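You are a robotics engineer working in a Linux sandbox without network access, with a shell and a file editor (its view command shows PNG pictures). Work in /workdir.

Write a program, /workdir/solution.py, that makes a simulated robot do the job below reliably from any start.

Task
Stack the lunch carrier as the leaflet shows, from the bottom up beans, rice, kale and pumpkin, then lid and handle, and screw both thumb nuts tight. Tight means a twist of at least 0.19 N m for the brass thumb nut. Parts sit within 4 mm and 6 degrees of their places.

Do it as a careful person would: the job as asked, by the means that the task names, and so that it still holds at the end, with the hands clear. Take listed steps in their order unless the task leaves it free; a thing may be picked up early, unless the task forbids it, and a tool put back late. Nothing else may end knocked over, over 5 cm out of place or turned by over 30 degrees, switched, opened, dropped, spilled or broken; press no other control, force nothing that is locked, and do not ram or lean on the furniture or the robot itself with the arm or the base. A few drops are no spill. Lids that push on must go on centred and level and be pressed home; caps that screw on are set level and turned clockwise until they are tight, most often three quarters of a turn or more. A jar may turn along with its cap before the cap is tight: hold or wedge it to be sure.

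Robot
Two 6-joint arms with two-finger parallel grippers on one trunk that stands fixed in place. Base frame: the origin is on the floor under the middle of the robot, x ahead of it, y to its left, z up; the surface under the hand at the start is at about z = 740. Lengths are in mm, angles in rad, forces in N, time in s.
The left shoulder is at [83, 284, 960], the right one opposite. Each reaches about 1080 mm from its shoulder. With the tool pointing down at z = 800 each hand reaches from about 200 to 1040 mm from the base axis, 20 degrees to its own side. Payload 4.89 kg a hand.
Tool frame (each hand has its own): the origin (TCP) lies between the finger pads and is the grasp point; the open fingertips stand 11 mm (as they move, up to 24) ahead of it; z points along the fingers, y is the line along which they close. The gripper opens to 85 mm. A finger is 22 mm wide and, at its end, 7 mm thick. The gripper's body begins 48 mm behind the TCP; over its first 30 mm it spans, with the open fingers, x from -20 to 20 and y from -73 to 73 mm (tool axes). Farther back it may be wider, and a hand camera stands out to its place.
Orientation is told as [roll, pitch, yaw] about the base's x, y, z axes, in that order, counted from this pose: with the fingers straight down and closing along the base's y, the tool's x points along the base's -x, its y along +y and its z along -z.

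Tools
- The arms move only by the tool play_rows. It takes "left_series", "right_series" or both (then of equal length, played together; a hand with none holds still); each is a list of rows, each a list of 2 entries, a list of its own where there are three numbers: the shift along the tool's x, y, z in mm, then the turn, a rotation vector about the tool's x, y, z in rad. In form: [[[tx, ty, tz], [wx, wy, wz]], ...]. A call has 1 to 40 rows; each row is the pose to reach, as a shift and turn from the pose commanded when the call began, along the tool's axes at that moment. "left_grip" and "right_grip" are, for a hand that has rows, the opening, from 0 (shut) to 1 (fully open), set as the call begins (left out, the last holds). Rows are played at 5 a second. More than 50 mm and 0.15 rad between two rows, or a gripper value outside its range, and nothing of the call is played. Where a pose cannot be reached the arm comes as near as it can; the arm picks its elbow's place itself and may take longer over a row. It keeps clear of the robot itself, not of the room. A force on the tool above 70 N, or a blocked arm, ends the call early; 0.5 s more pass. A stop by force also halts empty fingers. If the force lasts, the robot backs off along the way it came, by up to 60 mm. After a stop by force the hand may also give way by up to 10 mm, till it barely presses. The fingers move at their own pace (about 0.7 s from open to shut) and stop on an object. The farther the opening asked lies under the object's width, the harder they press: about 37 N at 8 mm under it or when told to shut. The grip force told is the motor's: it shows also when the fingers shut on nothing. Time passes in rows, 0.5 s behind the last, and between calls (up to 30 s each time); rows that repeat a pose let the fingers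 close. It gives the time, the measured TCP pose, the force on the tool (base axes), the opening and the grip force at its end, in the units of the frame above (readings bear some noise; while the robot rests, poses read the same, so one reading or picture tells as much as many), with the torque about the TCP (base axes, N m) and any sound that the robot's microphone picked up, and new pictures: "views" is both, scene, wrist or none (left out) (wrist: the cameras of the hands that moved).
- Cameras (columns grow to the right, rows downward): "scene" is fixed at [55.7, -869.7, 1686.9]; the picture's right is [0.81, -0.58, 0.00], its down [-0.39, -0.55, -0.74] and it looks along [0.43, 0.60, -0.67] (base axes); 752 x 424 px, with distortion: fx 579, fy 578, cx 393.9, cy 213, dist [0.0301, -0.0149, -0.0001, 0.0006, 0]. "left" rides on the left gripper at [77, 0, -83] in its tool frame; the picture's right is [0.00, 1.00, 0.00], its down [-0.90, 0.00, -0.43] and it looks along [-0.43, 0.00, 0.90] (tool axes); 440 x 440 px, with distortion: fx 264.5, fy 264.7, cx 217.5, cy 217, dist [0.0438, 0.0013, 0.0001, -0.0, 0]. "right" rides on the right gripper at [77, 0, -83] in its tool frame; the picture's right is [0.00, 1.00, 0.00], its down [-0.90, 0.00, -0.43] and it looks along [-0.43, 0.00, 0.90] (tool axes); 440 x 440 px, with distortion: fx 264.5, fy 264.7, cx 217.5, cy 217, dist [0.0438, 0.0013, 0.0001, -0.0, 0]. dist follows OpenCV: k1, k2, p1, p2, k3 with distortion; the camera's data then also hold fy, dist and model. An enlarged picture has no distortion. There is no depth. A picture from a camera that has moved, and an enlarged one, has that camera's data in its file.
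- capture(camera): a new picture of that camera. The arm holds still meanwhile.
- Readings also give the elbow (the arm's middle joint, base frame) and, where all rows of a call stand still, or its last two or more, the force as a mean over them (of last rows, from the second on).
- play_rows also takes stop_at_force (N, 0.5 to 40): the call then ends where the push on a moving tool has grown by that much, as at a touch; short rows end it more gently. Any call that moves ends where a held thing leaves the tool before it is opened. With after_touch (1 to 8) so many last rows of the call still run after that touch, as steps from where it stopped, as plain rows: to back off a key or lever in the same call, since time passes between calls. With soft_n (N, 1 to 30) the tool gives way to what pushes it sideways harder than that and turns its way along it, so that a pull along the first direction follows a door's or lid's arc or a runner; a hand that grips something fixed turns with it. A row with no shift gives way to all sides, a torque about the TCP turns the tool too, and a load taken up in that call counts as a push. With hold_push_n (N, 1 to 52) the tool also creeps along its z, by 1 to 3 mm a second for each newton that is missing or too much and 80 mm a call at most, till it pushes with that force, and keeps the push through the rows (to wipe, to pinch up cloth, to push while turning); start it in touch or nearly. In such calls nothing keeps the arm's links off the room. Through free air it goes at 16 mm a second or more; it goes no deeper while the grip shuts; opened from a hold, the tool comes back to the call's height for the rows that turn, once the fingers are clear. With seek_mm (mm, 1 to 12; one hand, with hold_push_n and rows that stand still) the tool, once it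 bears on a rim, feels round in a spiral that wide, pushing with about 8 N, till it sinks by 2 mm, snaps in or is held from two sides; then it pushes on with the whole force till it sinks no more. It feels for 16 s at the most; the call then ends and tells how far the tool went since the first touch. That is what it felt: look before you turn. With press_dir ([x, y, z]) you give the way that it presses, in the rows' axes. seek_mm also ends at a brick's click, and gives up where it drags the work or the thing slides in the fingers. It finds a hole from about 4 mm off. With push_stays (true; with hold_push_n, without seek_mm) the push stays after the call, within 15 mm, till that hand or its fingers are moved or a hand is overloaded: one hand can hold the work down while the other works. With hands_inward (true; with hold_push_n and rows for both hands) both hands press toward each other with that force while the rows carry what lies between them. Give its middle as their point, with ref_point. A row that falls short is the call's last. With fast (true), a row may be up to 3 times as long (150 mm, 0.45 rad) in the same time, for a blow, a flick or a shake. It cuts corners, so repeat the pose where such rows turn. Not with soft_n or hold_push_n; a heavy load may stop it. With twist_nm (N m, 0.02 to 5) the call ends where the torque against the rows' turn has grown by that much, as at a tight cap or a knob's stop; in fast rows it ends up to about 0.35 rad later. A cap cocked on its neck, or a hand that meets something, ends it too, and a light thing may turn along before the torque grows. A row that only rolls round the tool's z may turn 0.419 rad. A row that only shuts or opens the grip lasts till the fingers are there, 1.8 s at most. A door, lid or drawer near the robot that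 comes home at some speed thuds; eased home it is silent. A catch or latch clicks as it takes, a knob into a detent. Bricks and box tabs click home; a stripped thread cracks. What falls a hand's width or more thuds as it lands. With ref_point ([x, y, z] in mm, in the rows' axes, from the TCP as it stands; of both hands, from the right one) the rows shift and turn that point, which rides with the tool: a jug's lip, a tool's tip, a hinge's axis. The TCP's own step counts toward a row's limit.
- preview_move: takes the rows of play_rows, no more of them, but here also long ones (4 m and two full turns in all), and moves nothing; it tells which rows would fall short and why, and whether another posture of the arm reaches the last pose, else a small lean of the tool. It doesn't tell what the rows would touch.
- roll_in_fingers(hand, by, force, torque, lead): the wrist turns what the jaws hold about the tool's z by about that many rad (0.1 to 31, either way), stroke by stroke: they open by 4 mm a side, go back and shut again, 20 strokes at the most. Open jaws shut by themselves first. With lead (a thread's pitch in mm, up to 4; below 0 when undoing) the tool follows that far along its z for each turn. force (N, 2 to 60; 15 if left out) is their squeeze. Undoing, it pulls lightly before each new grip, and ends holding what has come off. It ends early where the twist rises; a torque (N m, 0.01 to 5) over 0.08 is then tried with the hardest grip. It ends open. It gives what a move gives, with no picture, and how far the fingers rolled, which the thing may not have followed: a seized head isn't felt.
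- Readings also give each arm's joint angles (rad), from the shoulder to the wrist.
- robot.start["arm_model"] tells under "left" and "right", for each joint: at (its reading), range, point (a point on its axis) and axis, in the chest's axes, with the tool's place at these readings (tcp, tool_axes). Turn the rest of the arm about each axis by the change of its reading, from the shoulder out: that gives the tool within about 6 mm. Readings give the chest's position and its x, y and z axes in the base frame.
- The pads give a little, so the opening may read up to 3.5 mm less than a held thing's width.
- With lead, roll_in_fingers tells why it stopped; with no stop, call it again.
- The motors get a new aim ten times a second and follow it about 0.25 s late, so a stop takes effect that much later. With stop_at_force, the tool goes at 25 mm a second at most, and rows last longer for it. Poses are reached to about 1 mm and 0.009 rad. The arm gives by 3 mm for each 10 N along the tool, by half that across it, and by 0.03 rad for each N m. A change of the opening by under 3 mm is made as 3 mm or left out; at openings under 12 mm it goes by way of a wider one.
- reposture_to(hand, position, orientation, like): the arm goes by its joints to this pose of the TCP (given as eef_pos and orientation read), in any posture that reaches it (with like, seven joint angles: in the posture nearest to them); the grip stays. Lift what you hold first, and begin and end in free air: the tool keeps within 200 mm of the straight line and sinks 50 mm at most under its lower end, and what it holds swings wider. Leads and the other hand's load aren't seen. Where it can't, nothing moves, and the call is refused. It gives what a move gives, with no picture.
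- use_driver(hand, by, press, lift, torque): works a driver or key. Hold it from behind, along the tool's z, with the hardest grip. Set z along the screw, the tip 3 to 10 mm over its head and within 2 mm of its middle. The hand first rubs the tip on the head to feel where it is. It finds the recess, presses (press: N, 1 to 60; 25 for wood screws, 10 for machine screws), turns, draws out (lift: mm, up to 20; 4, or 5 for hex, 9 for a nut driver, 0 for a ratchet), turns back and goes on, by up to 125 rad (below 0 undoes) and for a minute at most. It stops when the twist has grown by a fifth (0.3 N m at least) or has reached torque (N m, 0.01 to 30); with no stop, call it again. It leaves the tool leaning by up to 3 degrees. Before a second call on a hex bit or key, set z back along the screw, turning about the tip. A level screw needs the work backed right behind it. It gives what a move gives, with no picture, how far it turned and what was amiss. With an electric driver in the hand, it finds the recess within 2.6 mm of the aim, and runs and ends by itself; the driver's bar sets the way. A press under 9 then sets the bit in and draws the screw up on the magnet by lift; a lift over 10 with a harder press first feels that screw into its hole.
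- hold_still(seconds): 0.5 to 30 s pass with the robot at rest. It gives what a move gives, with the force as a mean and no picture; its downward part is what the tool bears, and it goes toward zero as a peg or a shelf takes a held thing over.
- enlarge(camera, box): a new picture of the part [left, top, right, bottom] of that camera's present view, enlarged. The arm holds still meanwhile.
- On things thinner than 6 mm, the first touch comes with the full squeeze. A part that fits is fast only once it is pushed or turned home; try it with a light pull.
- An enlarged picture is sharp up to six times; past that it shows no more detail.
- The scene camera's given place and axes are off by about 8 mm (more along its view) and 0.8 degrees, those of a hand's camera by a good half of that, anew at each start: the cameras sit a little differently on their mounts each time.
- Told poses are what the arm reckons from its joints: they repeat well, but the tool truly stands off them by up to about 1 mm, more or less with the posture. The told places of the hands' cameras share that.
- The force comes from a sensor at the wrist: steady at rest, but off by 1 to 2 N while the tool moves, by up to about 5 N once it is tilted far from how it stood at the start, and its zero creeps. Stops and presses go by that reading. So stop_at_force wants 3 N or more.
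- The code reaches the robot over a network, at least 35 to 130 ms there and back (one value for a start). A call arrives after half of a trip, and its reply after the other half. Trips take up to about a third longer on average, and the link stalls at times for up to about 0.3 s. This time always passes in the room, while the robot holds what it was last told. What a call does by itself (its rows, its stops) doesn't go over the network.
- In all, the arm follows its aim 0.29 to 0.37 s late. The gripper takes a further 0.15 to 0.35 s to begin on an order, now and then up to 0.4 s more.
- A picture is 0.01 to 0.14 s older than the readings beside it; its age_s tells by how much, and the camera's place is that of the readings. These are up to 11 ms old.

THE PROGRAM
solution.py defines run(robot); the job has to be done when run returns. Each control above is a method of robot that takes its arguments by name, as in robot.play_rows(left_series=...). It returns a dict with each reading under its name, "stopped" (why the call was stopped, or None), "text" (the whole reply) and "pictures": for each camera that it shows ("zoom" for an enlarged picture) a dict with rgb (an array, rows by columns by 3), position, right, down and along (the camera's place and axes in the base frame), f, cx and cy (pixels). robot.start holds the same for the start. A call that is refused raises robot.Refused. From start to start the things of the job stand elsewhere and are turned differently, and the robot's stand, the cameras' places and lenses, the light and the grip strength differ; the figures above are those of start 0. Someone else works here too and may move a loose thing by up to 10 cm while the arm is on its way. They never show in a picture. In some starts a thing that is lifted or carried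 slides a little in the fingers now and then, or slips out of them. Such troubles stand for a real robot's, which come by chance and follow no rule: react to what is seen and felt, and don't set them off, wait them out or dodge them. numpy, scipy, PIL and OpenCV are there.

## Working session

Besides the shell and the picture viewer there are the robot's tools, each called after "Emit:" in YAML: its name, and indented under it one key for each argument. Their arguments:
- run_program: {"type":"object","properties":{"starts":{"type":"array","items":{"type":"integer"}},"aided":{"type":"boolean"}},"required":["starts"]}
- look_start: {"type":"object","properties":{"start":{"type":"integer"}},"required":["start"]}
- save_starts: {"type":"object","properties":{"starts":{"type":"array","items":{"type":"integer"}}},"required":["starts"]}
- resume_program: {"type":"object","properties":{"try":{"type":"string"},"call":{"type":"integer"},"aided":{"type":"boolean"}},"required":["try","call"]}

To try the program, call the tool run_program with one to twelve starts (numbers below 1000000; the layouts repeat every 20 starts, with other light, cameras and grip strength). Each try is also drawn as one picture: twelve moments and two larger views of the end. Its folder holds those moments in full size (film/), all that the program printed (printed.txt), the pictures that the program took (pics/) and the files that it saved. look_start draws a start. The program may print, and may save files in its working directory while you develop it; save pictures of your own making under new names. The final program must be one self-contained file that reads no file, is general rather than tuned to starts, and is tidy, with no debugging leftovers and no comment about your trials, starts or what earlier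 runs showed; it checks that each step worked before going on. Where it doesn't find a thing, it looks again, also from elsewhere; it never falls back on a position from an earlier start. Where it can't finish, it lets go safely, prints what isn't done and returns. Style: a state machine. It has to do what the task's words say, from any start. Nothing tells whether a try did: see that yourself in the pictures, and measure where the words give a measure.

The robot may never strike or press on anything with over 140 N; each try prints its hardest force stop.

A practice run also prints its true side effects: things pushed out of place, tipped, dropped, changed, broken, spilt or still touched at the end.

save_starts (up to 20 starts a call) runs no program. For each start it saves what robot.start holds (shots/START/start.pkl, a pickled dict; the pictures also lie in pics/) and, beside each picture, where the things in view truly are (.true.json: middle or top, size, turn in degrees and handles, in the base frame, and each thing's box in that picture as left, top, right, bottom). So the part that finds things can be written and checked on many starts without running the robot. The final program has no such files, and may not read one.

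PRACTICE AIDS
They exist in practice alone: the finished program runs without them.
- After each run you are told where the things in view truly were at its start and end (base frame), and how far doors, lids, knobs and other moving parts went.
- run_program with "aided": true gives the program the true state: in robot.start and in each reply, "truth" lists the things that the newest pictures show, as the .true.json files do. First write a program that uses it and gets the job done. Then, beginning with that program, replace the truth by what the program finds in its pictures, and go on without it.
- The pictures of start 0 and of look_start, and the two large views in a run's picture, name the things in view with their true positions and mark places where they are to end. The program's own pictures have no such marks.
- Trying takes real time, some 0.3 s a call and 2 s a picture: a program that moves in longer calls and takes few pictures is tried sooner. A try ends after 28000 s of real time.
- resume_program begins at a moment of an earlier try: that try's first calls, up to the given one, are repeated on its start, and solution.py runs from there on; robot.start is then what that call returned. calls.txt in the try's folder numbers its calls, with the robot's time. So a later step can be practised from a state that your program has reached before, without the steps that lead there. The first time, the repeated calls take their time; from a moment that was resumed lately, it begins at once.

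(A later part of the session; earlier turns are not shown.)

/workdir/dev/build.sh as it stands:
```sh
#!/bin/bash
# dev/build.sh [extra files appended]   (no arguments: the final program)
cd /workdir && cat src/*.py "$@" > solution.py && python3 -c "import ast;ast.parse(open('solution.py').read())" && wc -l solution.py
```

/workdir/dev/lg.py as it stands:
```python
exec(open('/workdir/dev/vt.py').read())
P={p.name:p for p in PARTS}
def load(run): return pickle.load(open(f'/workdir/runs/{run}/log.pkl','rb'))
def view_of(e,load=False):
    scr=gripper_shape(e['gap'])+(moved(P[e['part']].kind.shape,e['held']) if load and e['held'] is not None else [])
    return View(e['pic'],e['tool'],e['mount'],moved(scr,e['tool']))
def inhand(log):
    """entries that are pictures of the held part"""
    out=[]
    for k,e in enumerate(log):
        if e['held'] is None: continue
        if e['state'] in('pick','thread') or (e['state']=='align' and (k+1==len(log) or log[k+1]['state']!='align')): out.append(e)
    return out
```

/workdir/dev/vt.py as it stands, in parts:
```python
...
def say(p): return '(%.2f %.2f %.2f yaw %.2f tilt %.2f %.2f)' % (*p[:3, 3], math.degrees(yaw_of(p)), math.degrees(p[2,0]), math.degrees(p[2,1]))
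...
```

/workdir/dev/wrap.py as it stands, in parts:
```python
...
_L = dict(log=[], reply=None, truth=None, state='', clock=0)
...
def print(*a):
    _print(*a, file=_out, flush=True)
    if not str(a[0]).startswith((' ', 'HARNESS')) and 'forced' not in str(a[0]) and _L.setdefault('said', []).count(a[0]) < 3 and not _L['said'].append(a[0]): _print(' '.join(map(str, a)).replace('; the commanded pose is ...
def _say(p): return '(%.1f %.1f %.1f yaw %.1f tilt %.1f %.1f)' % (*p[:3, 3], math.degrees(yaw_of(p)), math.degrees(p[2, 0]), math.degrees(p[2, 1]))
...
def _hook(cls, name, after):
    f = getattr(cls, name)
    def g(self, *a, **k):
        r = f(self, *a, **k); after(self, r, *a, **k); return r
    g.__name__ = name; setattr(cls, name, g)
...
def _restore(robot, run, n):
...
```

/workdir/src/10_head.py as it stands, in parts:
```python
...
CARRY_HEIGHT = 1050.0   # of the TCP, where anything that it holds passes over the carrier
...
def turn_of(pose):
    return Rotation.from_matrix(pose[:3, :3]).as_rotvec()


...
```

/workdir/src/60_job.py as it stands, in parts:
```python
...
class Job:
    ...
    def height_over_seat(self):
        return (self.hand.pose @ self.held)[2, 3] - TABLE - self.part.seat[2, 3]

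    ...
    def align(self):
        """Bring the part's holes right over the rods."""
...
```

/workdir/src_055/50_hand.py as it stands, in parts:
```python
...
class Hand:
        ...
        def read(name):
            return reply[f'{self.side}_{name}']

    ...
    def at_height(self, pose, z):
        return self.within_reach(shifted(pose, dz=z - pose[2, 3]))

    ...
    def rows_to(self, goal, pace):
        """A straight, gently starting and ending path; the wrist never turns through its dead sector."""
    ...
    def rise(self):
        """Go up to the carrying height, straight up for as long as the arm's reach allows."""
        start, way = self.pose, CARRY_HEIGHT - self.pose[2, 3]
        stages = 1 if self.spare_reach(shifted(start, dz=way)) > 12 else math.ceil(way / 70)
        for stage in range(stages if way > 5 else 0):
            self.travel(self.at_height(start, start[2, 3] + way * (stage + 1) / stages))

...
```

Emit:
run_program:
  starts: [340,341,344,346,347,348,349,350,354,356,357,359]

```text
start 340: the program ran to its end; ended at 1037 s after 600 calls; force stops 0; side effects: none; picture: runs/056_start340/film.png
truly, at the start (base frame, mm): lunch carrier frame middle [512.0, 243.0, 834.0], turned -148.0 degrees; blue bean tin middle [677.0, -142.0, 761.0], turned -80.0 degrees; red rice tin middle [597.0, 492.0, 761.0], turned 95.0 degrees; yellow kale tin middle [484.0, -184.0, 761.0], turned -96.0 degrees; green pumpkin tin middle [748.0, 305.0, 761.0], turned -166.0 degrees; lunch carrier lid middle [733.0, 120.0, 758.0], turned -66.0 degrees; lunch carrier handle middle [613.0, -348.0, 774.0], turned 86.0 degrees; brass thumb nut middle [761.0, 420.0, 748.0], turned -148.0 degrees; brass thumb nut middle [530.0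, 55.0, 748.0], turned 22.0 degrees
truly, at the end (base frame, mm): lunch carrier frame middle [514.0, 241.0, 834.0], turned -147.0 degrees; blue bean tin middle [513.0, 241.0, 773.0], turned -147.0 degrees; red rice tin middle [514.0, 241.0, 808.0], turned 33.0 degrees; yellow kale tin middle [514.0, 242.0, 844.0], turned -147.0 degrees; green pumpkin tin middle [513.0, 241.0, 880.0], turned -147.0 degrees; lunch carrier lid middle [515.0, 240.0, 913.0], turned -147.0 degrees; lunch carrier handle middle [514.0, 240.0, 944.0], turned -147.0 degrees; brass thumb nut middle [572.0, 278.0, 926.0], turned 73.0 degrees; brass thumb nut middle [456.0, 203.0, 926.0], turned -35.0 degrees
The first nut bears 0.28 N m.
The second nut bears 0.29 N m.
end clock 1037.2 calls 600 pictures 106

start 341: the program ran to its end; ended at 1002 s after 583 calls; force stops 0; side effects: none; picture: runs/056_start341/film.png
truly, at the start (base frame, mm): lunch carrier frame middle [503.0, 3.0, 834.0], turned -87.0 degrees; blue bean tin middle [714.0, -241.0, 761.0], turned -104.0 degrees; red rice tin middle [461.0, 326.0, 761.0], turned -68.0 degrees; yellow kale tin middle [516.0, -222.0, 761.0], turned 135.0 degrees; green pumpkin tin middle [619.0, 215.0, 761.0], turned -102.0 degrees; lunch carrier lid middle [726.0, 11.0, 758.0], turned -86.0 degrees; lunch carrier handle middle [683.0, -468.0, 774.0], turned -39.0 degrees; brass thumb nut middle [779.0, 236.0, 748.0], turned 124.0 degrees; brass thumb nut middle [773.0, 303.0, 748.0], turned 47.0 degrees; lunch carrier leaflet middle [914.0, -48.0, 873.0], turned -90.0 degrees
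truly, at the end (base frame, mm): lunch carrier frame middle [501.0, 3.0, 834.0], turned -86.0 degrees; blue bean tin middle [501.0, 3.0, 773.0], turned -87.0 degrees; red rice tin middle [501.0, 3.0, 809.0], turned -87.0 degrees; yellow kale tin middle [500.0, 3.0, 845.0], turned -87.0 degrees; green pumpkin tin middle [501.0, 3.0, 880.0], turned 93.0 degrees; lunch carrier lid middle [500.0, 3.0, 913.0], turned -86.0 degrees; lunch carrier handle middle [501.0, 4.0, 944.0], turned -87.0 degrees; brass thumb nut middle [497.0, 72.0, 926.0], turned -39.0 degrees; brass thumb nut middle [505.0, -66.0, 926.0], turned -127.0 degrees
The first nut bears 0.28 N m.
The second nut bears 0.28 N m.
end clock 1001.7 calls 583 pictures 106

start 344: the program ran to its end; ended at 1235 s after 737 calls; force stops 0; side effects: none; picture: runs/056_start344/film.png
truly, at the start (base frame, mm): lunch carrier frame middle [547.0, -143.0, 834.0], turned 50.0 degrees; blue bean tin middle [655.0, -432.0, 761.0], turned -81.0 degrees; red rice tin middle [725.0, 56.0, 761.0], turned -177.0 degrees; yellow kale tin middle [430.0, -379.0, 761.0], turned -60.0 degrees; green pumpkin tin middle [702.0, 319.0, 761.0], turned -23.0 degrees; lunch carrier lid middle [736.0, -107.0, 758.0], turned -75.0 degrees; lunch carrier handle middle [770.0, -310.0, 774.0], turned -101.0 degrees; brass thumb nut middle [463.0, 115.0, 748.0], turned 135.0 degrees; brass thumb nut middle [652.0, 191.0, 748.0], turned -24.0 degrees; lunch carrier leaflet middle [936.0, -277.0, 873.0], turned -88.0 degrees
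truly, at the end (base frame, mm): lunch carrier frame middle [548.0, -111.0, 834.0], turned 28.0 degrees; blue bean tin middle [548.0, -111.0, 773.0], turned 27.0 degrees; red rice tin middle [548.0, -110.0, 808.0], turned -153.0 degrees; yellow kale tin middle [549.0, -110.0, 844.0], turned 28.0 degrees; green pumpkin tin middle [549.0, -111.0, 880.0], turned 27.0 degrees; lunch carrier lid middle [549.0, -111.0, 913.0], turned -152.0 degrees; lunch carrier handle middle [548.0, -111.0, 944.0], turned -152.0 degrees; brass thumb nut middle [487.0, -143.0, 926.0], turned 25.0 degrees; brass thumb nut middle [609.0, -79.0, 926.0], turned -105.0 degrees
bean tin: the right hand did not arrive (stopped in row 15 (right hand): the held thing left the tool)
bean tin: it is not on its seat
pumpkin tin: it stops 6 mm short of its seat
lid: it is not where it was seen
lid: it is not on its seat
second nut: the left hand did not arrive (stopped in row 7 (left hand): the held thing left the tool)
second nut: it is not on its seat
The first nut bears 0.38 N m.
The second nut bears 0.29 N m.
end clock 1235.4 calls 737 pictures 140

start 346: the program ran to its end; ended at 1091 s after 616 calls; force stops 0; side effects: none; picture: runs/056_start346/film.png
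truly, at the start (base frame, mm): lunch carrier frame middle [597.0, 37.0, 834.0], turned -115.0 degrees; blue bean tin middle [807.0, -223.0, 761.0], turned 179.0 degrees; red rice tin middle [508.0, 394.0, 761.0], turned 132.0 degrees; yellow kale tin middle [520.0, -233.0, 761.0], turned 74.0 degrees; green pumpkin tin middle [763.0, 137.0, 761.0], turned -85.0 degrees; lunch carrier lid middle [783.0, -52.0, 758.0], turned -86.0 degrees; lunch carrier handle middle [900.0, -379.0, 774.0], turned -12.0 degrees; brass thumb nut middle [854.0, 124.0, 748.0], turned -138.0 degrees; brass thumb nut middle [869.0, 214.0, 748.0], turned 147.0 degrees
truly, at the end (base frame, mm): lunch carrier frame middle [609.0, 2.0, 834.0], turned -142.0 degrees; blue bean tin middle [610.0, 2.0, 773.0], turned -142.0 degrees; red rice tin middle [609.0, 2.0, 809.0], turned -142.0 degrees; yellow kale tin middle [609.0, 1.0, 844.0], turned 38.0 degrees; green pumpkin tin middle [609.0, 2.0, 880.0], turned 38.0 degrees; lunch carrier lid middle [608.0, 2.0, 913.0], turned -142.0 degrees; lunch carrier handle middle [608.0, 2.0, 944.0], turned -142.0 degrees; brass thumb nut middle [555.0, -41.0, 926.0], turned -178.0 degrees; brass thumb nut middle [663.0, 45.0, 926.0], turned 123.0 degrees
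rice tin: the left hand did not arrive (stopped in row 11 (left hand): the held thing left the tool)
rice tin: it is not on its seat
pumpkin tin: it stops 7 mm short of its seat
The first nut bears 0.29 N m.
The second nut bears 0.28 N m.
end clock 1091.4 calls 616 pictures 121

start 347: the program ran to its end; ended at 1040 s after 634 calls; force stops 0; side effects: none; picture: runs/056_start347/film.png
truly, at the start (base frame, mm): lunch carrier frame middle [554.0, -51.0, 834.0], turned -10.0 degrees; blue bean tin middle [788.0, -238.0, 761.0], turned 103.0 degrees; red rice tin middle [569.0, 178.0, 761.0], turned 69.0 degrees; yellow kale tin middle [517.0, -273.0, 761.0], turned -104.0 degrees; green pumpkin tin middle [748.0, 216.0, 761.0], turned -81.0 degrees; lunch carrier lid middle [770.0, -38.0, 758.0], turned -13.0 degrees; lunch carrier handle middle [785.0, -495.0, 774.0], turned -136.0 degrees; brass thumb nut middle [777.0, 399.0, 748.0], turned -105.0 degrees; brass thumb nut middle [542.0, 360.0, 748.0], turned -47.0 degrees
truly, at the end (base frame, mm): lunch carrier frame middle [553.0, -54.0, 834.0], turned -8.0 degrees; blue bean tin middle [553.0, -53.0, 773.0], turned 171.0 degrees; red rice tin middle [553.0, -54.0, 809.0], turned -9.0 degrees; yellow kale tin middle [553.0, -53.0, 844.0], turned 171.0 degrees; green pumpkin tin middle [554.0, -54.0, 880.0], turned -9.0 degrees; lunch carrier lid middle [554.0, -54.0, 913.0], turned -8.0 degrees; lunch carrier handle middle [552.0, -53.0, 944.0], turned -9.0 degrees; brass thumb nut middle [621.0, -64.0, 926.0], turned 161.0 degrees; brass thumb nut middle [484.0, -44.0, 926.0], turned -156.0 degrees
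The first nut bears 0.26 N m.
The second nut bears 0.26 N m.
end clock 1040.1 calls 634 pictures 106

start 348: the program ran to its end; ended at 1066 s after 628 calls; force stops 0; side effects: none; picture: runs/056_start348/film.png
truly, at the start (base frame, mm): lunch carrier frame middle [514.0, 16.0, 834.0], turned -127.0 degrees; blue bean tin middle [782.0, -188.0, 761.0], turned 14.0 degrees; red rice tin middle [605.0, 271.0, 761.0], turned 169.0 degrees; yellow kale tin middle [557.0, -237.0, 761.0], turned -148.0 degrees; green pumpkin tin middle [802.0, 225.0, 761.0], turned -79.0 degrees; lunch carrier lid middle [721.0, -8.0, 758.0], turned 132.0 degrees; lunch carrier handle middle [597.0, -427.0, 774.0], turned -116.0 degrees; brass thumb nut middle [854.0, 354.0, 748.0], turned -101.0 degrees; brass thumb nut middle [759.0, 400.0, 748.0], turned 87.0 degrees
truly, at the end (base frame, mm): lunch carrier frame middle [514.0, 15.0, 834.0], turned -126.0 degrees; blue bean tin middle [513.0, 17.0, 773.0], turned 54.0 degrees; red rice tin middle [513.0, 16.0, 809.0], turned -126.0 degrees; yellow kale tin middle [514.0, 15.0, 844.0], turned -126.0 degrees; green pumpkin tin middle [513.0, 15.0, 880.0], turned 54.0 degrees; lunch carrier lid middle [515.0, 15.0, 913.0], turned 53.0 degrees; lunch carrier handle middle [513.0, 14.0, 944.0], turned -126.0 degrees; brass thumb nut middle [473.0, -40.0, 926.0], turned -128.0 degrees; brass thumb nut middle [555.0, 71.0, 926.0], turned 79.0 degrees
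handle: it is no longer in the fingers
handle: the right hand did not arrive (stopped in row 1 (right hand): the held thing left the tool)
The first nut bears 0.26 N m.
The second nut bears 0.28 N m.
end clock 1065.6 calls 628 pictures 113

start 349: the program ran to its end; ended at 997 s after 591 calls; force stops 0; side effects: none; picture: runs/056_start349/film.png
truly, at the start (base frame, mm): lunch carrier frame middle [518.0, 71.0, 834.0], turned -167.0 degrees; blue bean tin middle [692.0, -95.0, 761.0], turned -85.0 degrees; red rice tin middle [447.0, 224.0, 761.0], turned -1.0 degrees; yellow kale tin middle [550.0, -118.0, 761.0], turned 76.0 degrees; green pumpkin tin middle [734.0, 318.0, 761.0], turned -79.0 degrees; lunch carrier lid middle [737.0, 108.0, 758.0], turned -92.0 degrees; lunch carrier handle middle [528.0, -329.0, 774.0], turned 133.0 degrees; brass thumb nut middle [594.0, 256.0, 748.0], turned 62.0 degrees; brass thumb nut middle [510.0, 365.0, 748.0], turned -149.0 degrees
truly, at the end (base frame, mm): lunch carrier frame middle [518.0, 70.0, 834.0], turned -166.0 degrees; blue bean tin middle [517.0, 71.0, 773.0], turned -166.0 degrees; red rice tin middle [518.0, 71.0, 809.0], turned 14.0 degrees; yellow kale tin middle [518.0, 71.0, 845.0], turned 14.0 degrees; green pumpkin tin middle [518.0, 70.0, 880.0], turned 14.0 degrees; lunch carrier lid middle [519.0, 70.0, 913.0], turned -166.0 degrees; lunch carrier handle middle [517.0, 70.0, 944.0], turned -166.0 degrees; brass thumb nut middle [585.0, 87.0, 926.0], turned 11.0 degrees; brass thumb nut middle [451.0, 54.0, 926.0], turned 149.0 degrees
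The first nut bears 0.27 N m.
The second nut bears 0.27 N m.
end clock 997.2 calls 591 pictures 106

start 350: the program ran to its end; ended at 1033 s after 605 calls; force stops 0; side effects: none; picture: runs/056_start350/film.png
truly, at the start (base frame, mm): lunch carrier frame middle [472.0, 41.0, 834.0], turned -29.0 degrees; blue bean tin middle [694.0, -153.0, 761.0], turned 163.0 degrees; red rice tin middle [581.0, 253.0, 761.0], turned -89.0 degrees; yellow kale tin middle [438.0, -178.0, 761.0], turned -177.0 degrees; green pumpkin tin middle [752.0, 267.0, 761.0], turned -83.0 degrees; lunch carrier lid middle [750.0, 49.0, 758.0], turned -91.0 degrees; lunch carrier handle middle [560.0, -276.0, 774.0], turned -12.0 degrees; brass thumb nut middle [494.0, 290.0, 748.0], turned -102.0 degrees; brass thumb nut middle [628.0, 425.0, 748.0], turned -18.0 degrees; lunch carrier leaflet middle [948.0, 15.0, 873.0], turned -88.0 degrees
truly, at the end (base frame, mm): lunch carrier frame middle [470.0, 41.0, 834.0], turned -30.0 degrees; blue bean tin middle [470.0, 41.0, 773.0], turned 149.0 degrees; red rice tin middle [470.0, 40.0, 809.0], turned -30.0 degrees; yellow kale tin middle [471.0, 40.0, 845.0], turned 150.0 degrees; green pumpkin tin middle [470.0, 41.0, 880.0], turned -31.0 degrees; lunch carrier lid middle [470.0, 42.0, 913.0], turned -30.0 degrees; lunch carrier handle middle [470.0, 41.0, 944.0], turned -30.0 degrees; brass thumb nut middle [411.0, 76.0, 926.0], turned 175.0 degrees; brass thumb nut middle [530.0, 6.0, 926.0], turned -123.0 degrees
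kale tin: it is not where it was seen
The first nut bears 0.26 N m.
The second nut bears 0.26 N m.
end clock 1032.8 calls 605 pictures 109

start 354: the program ran to its end; ended at 1015 s after 574 calls; force stops 0; side effects: none; picture: runs/056_start354/film.png
truly, at the start (base frame, mm): lunch carrier frame middle [640.0, -79.0, 834.0], turned 170.0 degrees; blue bean tin middle [805.0, -296.0, 761.0], turned -87.0 degrees; red rice tin middle [717.0, 177.0, 761.0], turned -179.0 degrees; yellow kale tin middle [527.0, -343.0, 761.0], turned -62.0 degrees; green pumpkin tin middle [958.0, 216.0, 761.0], turned 2.0 degrees; lunch carrier lid middle [827.0, -30.0, 758.0], turned -83.0 degrees; lunch carrier handle middle [720.0, -541.0, 774.0], turned 101.0 degrees; brass thumb nut middle [770.0, 364.0, 748.0], turned 34.0 degrees; brass thumb nut middle [734.0, 311.0, 748.0], turned -103.0 degrees
truly, at the end (base frame, mm): lunch carrier frame middle [640.0, -79.0, 834.0], turned 169.0 degrees; blue bean tin middle [640.0, -80.0, 773.0], turned -11.0 degrees; red rice tin middle [640.0, -80.0, 809.0], turned 169.0 degrees; yellow kale tin middle [640.0, -79.0, 845.0], turned -11.0 degrees; green pumpkin tin middle [640.0, -79.0, 881.0], turned -12.0 degrees; lunch carrier lid middle [640.0, -79.0, 913.0], turned -11.0 degrees; lunch carrier handle middle [639.0, -79.0, 944.0], turned 169.0 degrees; brass thumb nut middle [572.0, -66.0, 926.0], turned -24.0 degrees; brass thumb nut middle [707.0, -93.0, 926.0], turned 174.0 degrees
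The first nut bears 0.31 N m.
The second nut bears 0.26 N m.
end clock 1015.0 calls 574 pictures 106

start 356: the program ran to its end; ended at 627 s after 341 calls; force stops 0; side effects: none; picture: runs/056_start356/film.png
truly, at the start (base frame, mm): lunch carrier frame middle [680.0, -103.0, 834.0], turned -22.0 degrees; blue bean tin middle [891.0, -292.0, 761.0], turned 10.0 degrees; red rice tin middle [651.0, 114.0, 761.0], turned -57.0 degrees; yellow kale tin middle [565.0, -303.0, 761.0], turned -151.0 degrees; green pumpkin tin middle [853.0, 61.0, 761.0], turned -177.0 degrees; lunch carrier lid middle [917.0, -121.0, 758.0], turned -88.0 degrees; lunch carrier handle middle [814.0, -510.0, 774.0], turned -37.0 degrees; brass thumb nut middle [909.0, 156.0, 748.0], turned -8.0 degrees; brass thumb nut middle [828.0, 162.0, 748.0], turned 34.0 degrees
truly, at the end (base frame, mm): lunch carrier frame middle [680.0, -103.0, 834.0], turned -22.0 degrees; blue bean tin middle [679.0, -103.0, 773.0], turned -22.0 degrees; red rice tin middle [680.0, -103.0, 809.0], turned -22.0 degrees; yellow kale tin middle [680.0, -102.0, 845.0], turned 158.0 degrees; green pumpkin tin middle [681.0, -103.0, 881.0], turned 158.0 degrees; lunch carrier lid middle [938.0, -35.0, 758.0], turned -87.0 degrees; lunch carrier handle middle [814.0, -510.0, 774.0], turned -37.0 degrees; brass thumb nut middle [909.0, 156.0, 748.0], turned -8.0 degrees; brass thumb nut middle [828.0, 162.0, 748.0], turned 34.0 degrees
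lid: it is not where it was seen
lid: no hand can get at it
lid: it is not on its seat
lid: it is not on its seat
lid: no hand can get at it
lid: it is not on its seat
The lid is nowhere to be had.
Not done: the lid is not in its place.
Not done: the handle is not in its place.
Not done: the first nut is not in its place.
Not done: the second nut is not in its place.
end clock 627.3 calls 341 pictures 137

start 357: the program ran to its end; ended at 1000 s after 577 calls; force stops 0; side effects: none; picture: runs/056_start357/film.png
truly, at the start (base frame, mm): lunch carrier frame middle [642.0, -14.0, 834.0], turned 9.0 degrees; blue bean tin middle [859.0, -223.0, 761.0], turned -167.0 degrees; red rice tin middle [511.0, 207.0, 761.0], turned 94.0 degrees; yellow kale tin middle [552.0, -210.0, 761.0], turned 118.0 degrees; green pumpkin tin middle [805.0, 291.0, 761.0], turned 92.0 degrees; lunch carrier lid middle [862.0, 44.0, 758.0], turned 91.0 degrees; lunch carrier handle middle [730.0, -442.0, 774.0], turned 23.0 degrees; brass thumb nut middle [759.0, 141.0, 748.0], turned -122.0 degrees; brass thumb nut middle [610.0, 206.0, 748.0], turned 7.0 degrees
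truly, at the end (base frame, mm): lunch carrier frame middle [641.0, -17.0, 834.0], turned 11.0 degrees; blue bean tin middle [641.0, -16.0, 773.0], turned -169.0 degrees; red rice tin middle [642.0, -17.0, 809.0], turned -169.0 degrees; yellow kale tin middle [642.0, -16.0, 844.0], turned -169.0 degrees; green pumpkin tin middle [642.0, -17.0, 880.0], turned -169.0 degrees; lunch carrier lid middle [642.0, -17.0, 913.0], turned 11.0 degrees; lunch carrier handle middle [641.0, -18.0, 944.0], turned -169.0 degrees; brass thumb nut middle [709.0, -4.0, 926.0], turned -158.0 degrees; brass thumb nut middle [574.0, -30.0, 926.0], turned -51.0 degrees
The first nut bears 0.26 N m.
The second nut bears 0.26 N m.
end clock 1000.3 calls 577 pictures 106

start 359: the program ran to its end; ended at 1092 s after 601 calls; force stops 0; side effects: none; picture: runs/056_start359/film.png
truly, at the start (base frame, mm): lunch carrier frame middle [613.0, 123.0, 834.0], turned -5.0 degrees; blue bean tin middle [749.0, -166.0, 761.0], turned 178.0 degrees; red rice tin middle [672.0, 454.0, 761.0], turned 179.0 degrees; yellow kale tin middle [900.0, -332.0, 761.0], turned 107.0 degrees; green pumpkin tin middle [853.0, 263.0, 761.0], turned -74.0 degrees; lunch carrier lid middle [813.0, 61.0, 758.0], turned -7.0 degrees; lunch carrier handle middle [653.0, -378.0, 774.0], turned 60.0 degrees; brass thumb nut middle [675.0, 238.0, 748.0], turned 60.0 degrees; brass thumb nut middle [804.0, 402.0, 748.0], turned -22.0 degrees
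truly, at the end (base frame, mm): lunch carrier frame middle [613.0, 123.0, 834.0], turned -5.0 degrees; blue bean tin middle [613.0, 122.0, 773.0], turned 175.0 degrees; red rice tin middle [613.0, 122.0, 809.0], turned 175.0 degrees; yellow kale tin middle [613.0, 123.0, 845.0], turned 175.0 degrees; green pumpkin tin middle [614.0, 122.0, 880.0], turned -5.0 degrees; lunch carrier lid middle [613.0, 122.0, 913.0], turned -5.0 degrees; lunch carrier handle middle [612.0, 122.0, 944.0], turned 175.0 degrees; brass thumb nut middle [544.0, 129.0, 926.0], turned 25.0 degrees; brass thumb nut middle [682.0, 117.0, 926.0], turned -58.0 degrees
bean tin: the right hand did not arrive (stopped in row 6 (right hand): the held thing left the tool)
rice tin: the fingers shut at 0.0 mm
The first nut bears 0.31 N m.
The second nut bears 0.27 N m.
end clock 1092.3 calls 601 pictures 112
```

```bash
cd /workdir; for s in 344 346; do echo == $s; awk '/align pumpkin/{f=1} f{print} /approach lid/{exit}' runs/056_start$s/dev.txt | cut -c1-150; done; echo == 356; awk '/approach lid/{f=1} f{print}' runs/056_start356/dev.txt | cut -c1-150 | head -24
```

```text
== 344
   298 #180 align pumpkin tin left
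    skim to (590.9 46.5 880.6 yaw 22.9 tilt -0.3 0.1) left 146
    carrier (546.3 -143.0 740.0 yaw 50.3 tilt 0.0 0.0)  m 0.94 0.92
    held (4.0 -47.6 49.8 yaw 4.5 tilt -0.2 -0.0) gap 4.8  m 0.94
   320 #194 thread pumpkin tin left
    lower [10  2  3] z 944.3 F [-0.7 -0.1 -1.9] 
    held (4.0 -47.7 49.7 yaw 4.6 tilt -0.6 0.4) gap 4.8  m 0.92
    lower [28.3  5.   6. ] z 916.0 F [-0.6 -0.3 -2.3] 
    lower [13.   1.5  5. ] z 915.6 F [-0.4 -0.2 -2. ] stopped in row 5 (left hand): the force on the tool changed 
    held (4.0 -47.5 49.3 yaw 4.6 tilt -0.5 0.4) gap 4.8  m 0.94
pumpkin tin: it stops 6 mm short of its seat
   326 #199 recover pumpkin tin left
   328 #200 align pumpkin tin left
    skim to (558.4 -199.0 1003.8 yaw -125.3 tilt 0.0 0.0) left 51
    carrier (548.3 -108.2 740.0 yaw 27.0 tilt 0.0 0.0)  m 0.35 0.94 0.94
    carrier (548.7 -109.6 740.0 yaw 27.3 tilt 0.0 0.0)  m 0.92 0.89
    held (4.0 -47.5 49.5 yaw 4.6 tilt -0.5 0.1) gap 4.8  m 0.98
   351 #217 thread pumpkin tin left
    lower [10  2  3] z 945.0 F [-0.8 -0.2 -1.8] 
    held (4.0 -47.6 49.6 yaw 4.6 tilt -0.5 0.0) gap 4.8  m 0.97
    lower [29.3  5.   6. ] z 915.7 F [-0.4 -0.4 -2. ] 
    lower [13.1  1.5  5. ] z 909.7 F [-0.5  0.  -1.5] stopped in row 9 (left hand): the force on the tool changed 
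   362 #223 inspect pumpkin tin left
     m 0.63 0.93 0.99
   364 #226 approach lid left
== 346
   314 #181 align pumpkin tin left
    skim to (767.9 141.6 880.9 yaw -85.3 tilt 0.0 0.1) left 160
    carrier (596.8 37.3 740.0 yaw 64.7 tilt 0.0 0.0)  m 0.90 0.88
    held (-5.0 47.3 49.5 yaw 5.2 tilt 0.5 -0.3) gap 4.3  m 0.61 0.88 0.51
   337 #193 thread pumpkin tin left
    lower [10  2  3] z 944.6 F [-0.5 -0.4 -1.2] 
    held (-4.9 47.3 49.7 yaw 5.2 tilt 0.7 -0.5) gap 4.3  m 0.92
    lower [28.7  5.   6. ] z 916.5 F [-0.5  0.6  2.5] 
    lower [13.7  1.5  5. ] z 916.5 F [-0.2 -0.1 -0.3] stopped in row 5 (left hand): the force on the tool changed 
    held (-5.1 47.3 50.0 yaw 5.3 tilt 0.4 -0.1) gap 4.3  m 0.90
pumpkin tin: it stops 7 mm short of its seat
   343 #198 recover pumpkin tin left
   345 #199 align pumpkin tin left
    skim to (539.4 27.5 1003.9 yaw -109.9 tilt 0.1 -0.1) left 77
    carrier (609.5 2.4 740.0 yaw 39.0 tilt 0.0 0.0)  m 0.23 0.75 0.76
    carrier (609.0 1.8 740.0 yaw 39.0 tilt 0.0 0.0)  m 0.85 0.90
    held (-9.3 46.8 54.4 yaw 10.9 tilt -0.1 0.0) gap 3.6  m 0.61 0.89 0.87
   372 #216 thread pumpkin tin left
    lower [10  2  3] z 949.3 F [-0.4  0.  -0.8] 
    held (-9.0 46.6 53.5 yaw 10.8 tilt 0.3 0.1) gap 3.6  m 0.88
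    lower [29.9  5.   6. ] z 919.8 F [-0.2 -0.1 -0.7] 
    lower [13.4  1.5  5. ] z 914.2 F [-0.1 -1.1 -0.7] stopped in row 9 (left hand): the force on the tool changed 
   383 #222 inspect pumpkin tin left
     m 0.59 0.86 0.95
   385 #225 approach lid left
== 356
   298 #188 approach lid left
    made out 0:0.94/318 at [ 917. -121.  770.] None
   309 #193 pick lid right
    grip right (916.7 -120.7 783.0 yaw 1.8 tilt 0.0 0.0) room 55
lid: it is not where it was seen
   315 #197 recover lid right
   322 #202 approach lid right
    made out 0:0.91/292 at [938. -36. 770.] None
   325 #205 pick lid right
    grip right (937.7 -35.7 783.0 yaw 3.5 tilt 0.0 0.0) room -36
    grip right False room -inf
lid: no hand can get at it
    close 
   325 #205 survey lid right
   341 #214 list_parts lid left
   341 #214 approach lid left
    made out 0:0.27/-145 21:0.41/-56 at [968. -93. 770.] None
    made out 0:0.22/-204 14:0.22/-194 at [898.  22. 770.] None
    made out 0:0.36/-94 1:0.37/-84 at [ 999. -143.  770.] None
    made out 0:0.22/-198 10:0.34/-90 at [1035. -162.  770.] None
   353 #221 survey lid right
   388 #234 list_parts lid left
   388 #234 approach lid left
    made out 0:0.23/-155 5:0.25/-140 at [925.  30. 770.] None
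```

```bash
cd /workdir
cat > dev/t8.py <<'E'
def _show(s, label):
    rep = _L['reply']; t = s.robot.r.capture(camera=s.side).get('truth') or []
    fr = [x for x in t if 'frame' in x['name'] or 'pumpkin' in x['name']]
    txt = [l for l in rep['text'].split('\n') if 'first touch' in l or 'heard' in l]
    print(' P', label, _say(s.pose), 'F', s.force, 'h %.1f' % _L['job'].height_over_seat(), [(x['centre'], x['yaw'], x['tilt']) for x in fr], rep['stopped'], txt)
def _run(robot):
    job, name = _restore(robot, '056_start346', 198)
    hand = job.hand; _show(hand, 'touch')
    rows = hand.rows_to(hand.at_height(hand.pose, CARRY_HEIGHT), 28)
    print(' rows', [np.round(r[:3, 3], 1).tolist() for r in rows], [np.round(turn_of(r), 3).tolist() for r in rows])
    hand.rise(); _show(hand, 'risen')
E
dev/build.sh dev/wrap.py dev/t8.py
```

```text
1498 solution.py
```

Emit:
resume_program:
  try: "056_start346"
  call: 198
  aided: true

```text
start 346: the program ran to its end; ended at 346 s after 4 calls; force stops 0; side effects: carrier pumpkin is still touched; picture: runs/057_start346/film.png
truly, at the start (base frame, mm): lunch carrier frame middle [597.0, 37.0, 834.0], turned -115.0 degrees; blue bean tin middle [807.0, -223.0, 761.0], turned 179.0 degrees; red rice tin middle [508.0, 394.0, 761.0], turned 132.0 degrees; yellow kale tin middle [520.0, -233.0, 761.0], turned 74.0 degrees; green pumpkin tin middle [763.0, 137.0, 761.0], turned -85.0 degrees; lunch carrier lid middle [783.0, -52.0, 758.0], turned -86.0 degrees; lunch carrier handle middle [900.0, -379.0, 774.0], turned -12.0 degrees; brass thumb nut middle [854.0, 124.0, 748.0], turned -138.0 degrees; brass thumb nut middle [869.0, 214.0, 748.0], turned 147.0 degrees
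truly, at the end (base frame, mm): lunch carrier frame middle [609.0, 2.0, 834.0], turned -141.0 degrees; blue bean tin middle [610.0, 1.0, 773.0], turned -141.0 degrees; red rice tin middle [609.0, 1.0, 809.0], turned -141.0 degrees; yellow kale tin middle [609.0, 1.0, 845.0], turned 39.0 degrees; green pumpkin tin middle [597.0, 38.0, 1019.0], turned -120.0 degrees; lunch carrier lid middle [783.0, -52.0, 758.0], turned -86.0 degrees; lunch carrier handle middle [900.0, -379.0, 774.0], turned -12.0 degrees; brass thumb nut middle [854.0, 124.0, 748.0], turned -138.0 degrees; brass thumb nut middle [869.0, 214.0, 748.0], turned 147.0 degrees; lunch carrier leaflet middle [1009.0, -87.0, 873.0], turned -88.0 degrees
end clock 346.1 calls 2 pictures 0
```

```bash
cd /workdir && cat runs/057_start346/dev.txt | cut -c1-420
```

```text
 P touch (642.3 21.3 916.9 yaw -109.9 tilt 0.5 -0.3) F [-0.2  0.2 -0.4] h 7.1 [([609.0, 2.0, 834.0], -141.0, 0), ([597.0, 37.0, 887.0], -115.0, 0)] None []
 rows [[0.1, -0.0, -9.2], [0.3, -0.2, -32.1], [0.5, -0.3, -55.1], [0.7, -0.4, -78.0], [0.9, -0.5, -101.0], [1.1, -0.6, -123.9], [1.2, -0.7, -133.1]] [[0.0, -0.0, -0.0], [0.0, -0.0, -0.0], [0.0, -0.0, -0.0], [0.0, -0.0, -0.0], [0.0, -0.0, -0.0], [0.0, -0.0, -0.0], [0.0, -0.0, -0.0]]
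 P risen (641.6 22.0 1049.5 yaw -109.9 tilt 0.6 -0.3) F [-0.1 -0.3 -1.8] h 139.7 [([609.0, 2.0, 834.0], -141.0, 0), ([597.0, 38.0, 1019.0], -120.0, 1)] None []
end clock 346.1 calls 2 pictures 0
```

```bash
cd /workdir && sed -n '181,198p' runs/056_start346/calls.txt | tr '\n' ';'; echo; cat > dev/t8.py <<'E'
def _show(s, label):
    t = s.robot.r.capture(camera='scene').get('truth') or []
    t += s.robot.r.capture(camera=s.side).get('truth') or []
    fr = {x['name'][-9:]: (x['centre'], x['yaw'], x['tilt']) for x in t if 'frame' in x['name'] or 'pumpkin' in x['name']}
    print(' P', label, _say(s.pose), 'F', s.force, fr)
def _run(robot):
    job, name = _restore(robot, '056_start346', 181)
    _hook(Hand, 'play', lambda s, r, *a, **k: _show(s, len(a[0])))
    job.align()
E
dev/build.sh dev/wrap.py dev/t8.py
```

```text
181 313.7 s enlarge;182 315.9 s play_rows;183 318.0 s play_rows;184 323.1 s play_rows;185 324.1 s play_rows;186 324.1 s enlarge;187 324.9 s enlarge;188 325.0 s enlarge;189 327.1 s play_rows;190 328.3 s play_rows;191 328.4 s enlarge;192 334.5 s play_rows;193 336.6 s play_rows;194 338.8 s play_rows;195 338.8 s enlarge;196 341.2 s play_rows;197 342.7 s play_rows;198 342.8 s enlarge;
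1496 solution.py
```

Emit:
resume_program:
  try: "056_start346"
  call: 181
  aided: true

```text
start 346: the program ran to its end; ended at 343 s after 38 calls; force stops 0; side effects: carrier pumpkin is still touched; picture: runs/058_start346/film.png
truly, at the start (base frame, mm): lunch carrier frame middle [597.0, 37.0, 834.0], turned -115.0 degrees; blue bean tin middle [807.0, -223.0, 761.0], turned 179.0 degrees; red rice tin middle [508.0, 394.0, 761.0], turned 132.0 degrees; yellow kale tin middle [520.0, -233.0, 761.0], turned 74.0 degrees; green pumpkin tin middle [763.0, 137.0, 761.0], turned -85.0 degrees; lunch carrier lid middle [783.0, -52.0, 758.0], turned -86.0 degrees; lunch carrier handle middle [900.0, -379.0, 774.0], turned -12.0 degrees; brass thumb nut middle [854.0, 124.0, 748.0], turned -138.0 degrees; brass thumb nut middle [869.0, 214.0, 748.0], turned 147.0 degrees
truly, at the end (base frame, mm): lunch carrier frame middle [610.0, -8.0, 834.0], turned -146.0 degrees; blue bean tin middle [611.0, -8.0, 773.0], turned -146.0 degrees; red rice tin middle [611.0, -9.0, 809.0], turned -146.0 degrees; yellow kale tin middle [610.0, -9.0, 845.0], turned 34.0 degrees; green pumpkin tin middle [597.0, 37.0, 924.0], turned -116.0 degrees; lunch carrier lid middle [783.0, -52.0, 758.0], turned -86.0 degrees; lunch carrier handle middle [900.0, -379.0, 774.0], turned -12.0 degrees; brass thumb nut middle [854.0, 124.0, 748.0], turned -138.0 degrees; brass thumb nut middle [869.0, 214.0, 748.0], turned 147.0 degrees; lunch carrier leaflet middle [1009.0, -87.0, 873.0], turned -88.0 degrees
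end clock 342.4 calls 16 pictures 4
```

```bash
cd /workdir && cat runs/058_start346/dev.txt | cut -c1-260; python3 - <<'E'
exec(open('/workdir/dev/lg.py').read())
for run in ('056_start346','056_start344'):
    for e in load(run):
        if e['part']=='pumpkin tin' and e['state'] in('lift','align'): print(run,e['n'],e['state'],say(e['tool']))
E
```

```text
   315 #1 align pumpkin tin left
 P 2 (767.6 141.5 880.8 yaw -85.3 tilt 0.0 0.1) F [ 0.7 -0.5 -1.1] {'ier frame': ([597.0, 37.0, 834.0], -115.0, 0), 'mpkin tin': ([720.0, 137.0, 852.0], -89.0, 0)}
    skim to (767.6 141.5 880.8 yaw -85.3 tilt 0.0 0.1) left 159
 P 7 (767.8 141.4 1001.8 yaw -85.3 tilt 0.1 0.0) F [ 0.1 -1.1 -2.4] {'ier frame': ([597.0, 37.0, 834.0], -115.0, 0), 'mpkin tin': ([721.0, 137.0, 972.0], -91.0, 1)}
 P 22 (652.4 34.8 1001.5 yaw 62.3 tilt -0.1 0.1) F [ 0.4 -1.  -1.2] {'ier frame': ([597.0, 37.0, 834.0], -115.0, 0), 'mpkin tin': ([695.0, 13.0, 971.0], 56.0, 1)}
 P 1 (649.8 33.9 1001.4 yaw 65.0 tilt -0.2 -0.3) F [ 0.4 -1.3 -1.1] {'ier frame': ([597.0, 37.0, 834.0], -115.0, 0), 'mpkin tin': ([693.0, 14.0, 972.0], 59.0, 0)}
    carrier (596.9 37.2 740.0 yaw 64.7 tilt 0.0 0.0) err[-0.1 0.2 0.0 -0.3] m 0.90 0.88
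 P 6 (554.0 56.8 1002.4 yaw 65.5 tilt 0.4 0.2) F [ 0.1  0.  -0.7] {'ier frame': ([597.0, 37.0, 834.0], -115.0, 0), 'mpkin tin': ([597.0, 38.0, 972.0], 60.0, 1)}
 P 2 (553.6 57.0 973.3 yaw 65.0 tilt -0.1 0.4) F [ 0.1  0.3 -1.4] {'ier frame': ([597.0, 37.0, 834.0], -115.0, 0), 'mpkin tin': ([596.0, 38.0, 943.0], 59.0, 1)}
    held (-5.3 47.3 49.5 yaw 5.5 tilt 0.5 -0.3) gap 4.3 err[0.7 0.3 2.2 0.5] m 0.62 0.90 0.47
 P 22 (629.4 27.0 958.3 yaw -85.5 tilt 0.3 0.0) F [ 0.1 -0.3 -2. ] {'ier frame': ([610.0, -8.0, 834.0], -146.0, 0), 'mpkin tin': ([582.0, 23.0, 928.0], -91.0, 1)}
 P 6 (642.1 21.4 953.8 yaw -109.9 tilt 0.4 -0.5) F [ 0.2 -0.5 -1.6] {'ier frame': ([610.0, -8.0, 834.0], -146.0, 0), 'mpkin tin': ([597.0, 37.0, 924.0], -116.0, 0)}
 P 1 (642.1 21.2 954.3 yaw -109.9 tilt 0.3 -0.4) F [ 0.1 -0.5 -1.5] {'ier frame': ([610.0, -8.0, 834.0], -146.0, 0), 'mpkin tin': ([597.0, 37.0, 925.0], -116.0, 0)}
 P 1 (641.6 22.4 954.8 yaw -109.9 tilt 0.9 -0.3) F [ 0.1 -0.4 -1. ] {'ier frame': ([610.0, -8.0, 834.0], -146.0, 0), 'mpkin tin': ([597.0, 38.0, 925.0], -116.0, 1)}
 P 1 (641.3 21.7 954.5 yaw -109.9 tilt 0.3 -0.1) F [-0.1 -0.4 -1.5] {'ier frame': ([610.0, -8.0, 834.0], -146.0, 0), 'mpkin tin': ([597.0, 37.0, 924.0], -116.0, 1)}
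end clock 342.4 calls 16 pictures 4
056_start346 181 lift (811.00 141.30 881.50 yaw -85.35 tilt 0.09 0.10)
056_start346 186 align (650.40 33.80 1002.80 yaw 65.01 tilt 0.16 -0.06)
056_start346 187 align (650.40 33.80 1002.80 yaw 64.96 tilt 0.16 -0.06)
056_start346 188 align (650.40 33.80 1002.80 yaw 64.96 tilt 0.16 -0.06)
056_start346 191 align (553.50 56.80 973.60 yaw 65.03 tilt -0.31 0.23)
056_start346 201 align (539.40 27.50 1003.90 yaw -109.85 tilt 0.10 -0.07)
056_start346 204 align (469.10 58.10 1215.00 yaw -109.85 tilt 0.10 -0.09)
056_start346 206 align (541.50 -17.50 1025.60 yaw -110.27 tilt -0.16 0.19)
056_start346 207 align (541.50 -17.50 1025.60 yaw -110.26 tilt -0.16 0.18)
056_start346 208 align (541.50 -17.50 1025.60 yaw -110.26 tilt -0.16 0.18)
056_start346 212 align (575.30 35.70 976.40 yaw 44.41 tilt 0.38 -0.12)
056_start344 180 lift (683.10 275.10 880.70 yaw -23.48 tilt -0.20 0.23)
056_start344 184 align (536.70 -90.40 1001.30 yaw 50.93 tilt 0.02 -0.03)
056_start344 185 align (536.70 -90.40 1001.30 yaw 50.89 tilt 0.02 -0.02)
056_start344 186 align (536.70 -90.40 1001.30 yaw 50.89 tilt 0.02 -0.02)
056_start344 189 align (583.70 -172.50 974.00 yaw 51.40 tilt 0.33 0.42)
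056_start344 202 align (558.40 -199.00 1003.80 yaw -125.31 tilt 0.01 0.02)
056_start344 205 align (548.70 -148.90 1075.50 yaw -124.79 tilt 0.03 -0.12)
056_start344 207 align (530.70 -143.80 1004.10 yaw -124.82 tilt 0.01 -0.10)
056_start344 208 align (530.70 -143.80 1004.10 yaw -124.80 tilt 0.01 -0.12)
056_start344 209 align (530.70 -143.80 1004.10 yaw -124.80 tilt 0.01 -0.12)
056_start344 213 align (573.40 -150.20 976.00 yaw 31.98 tilt -0.86 0.13)
```

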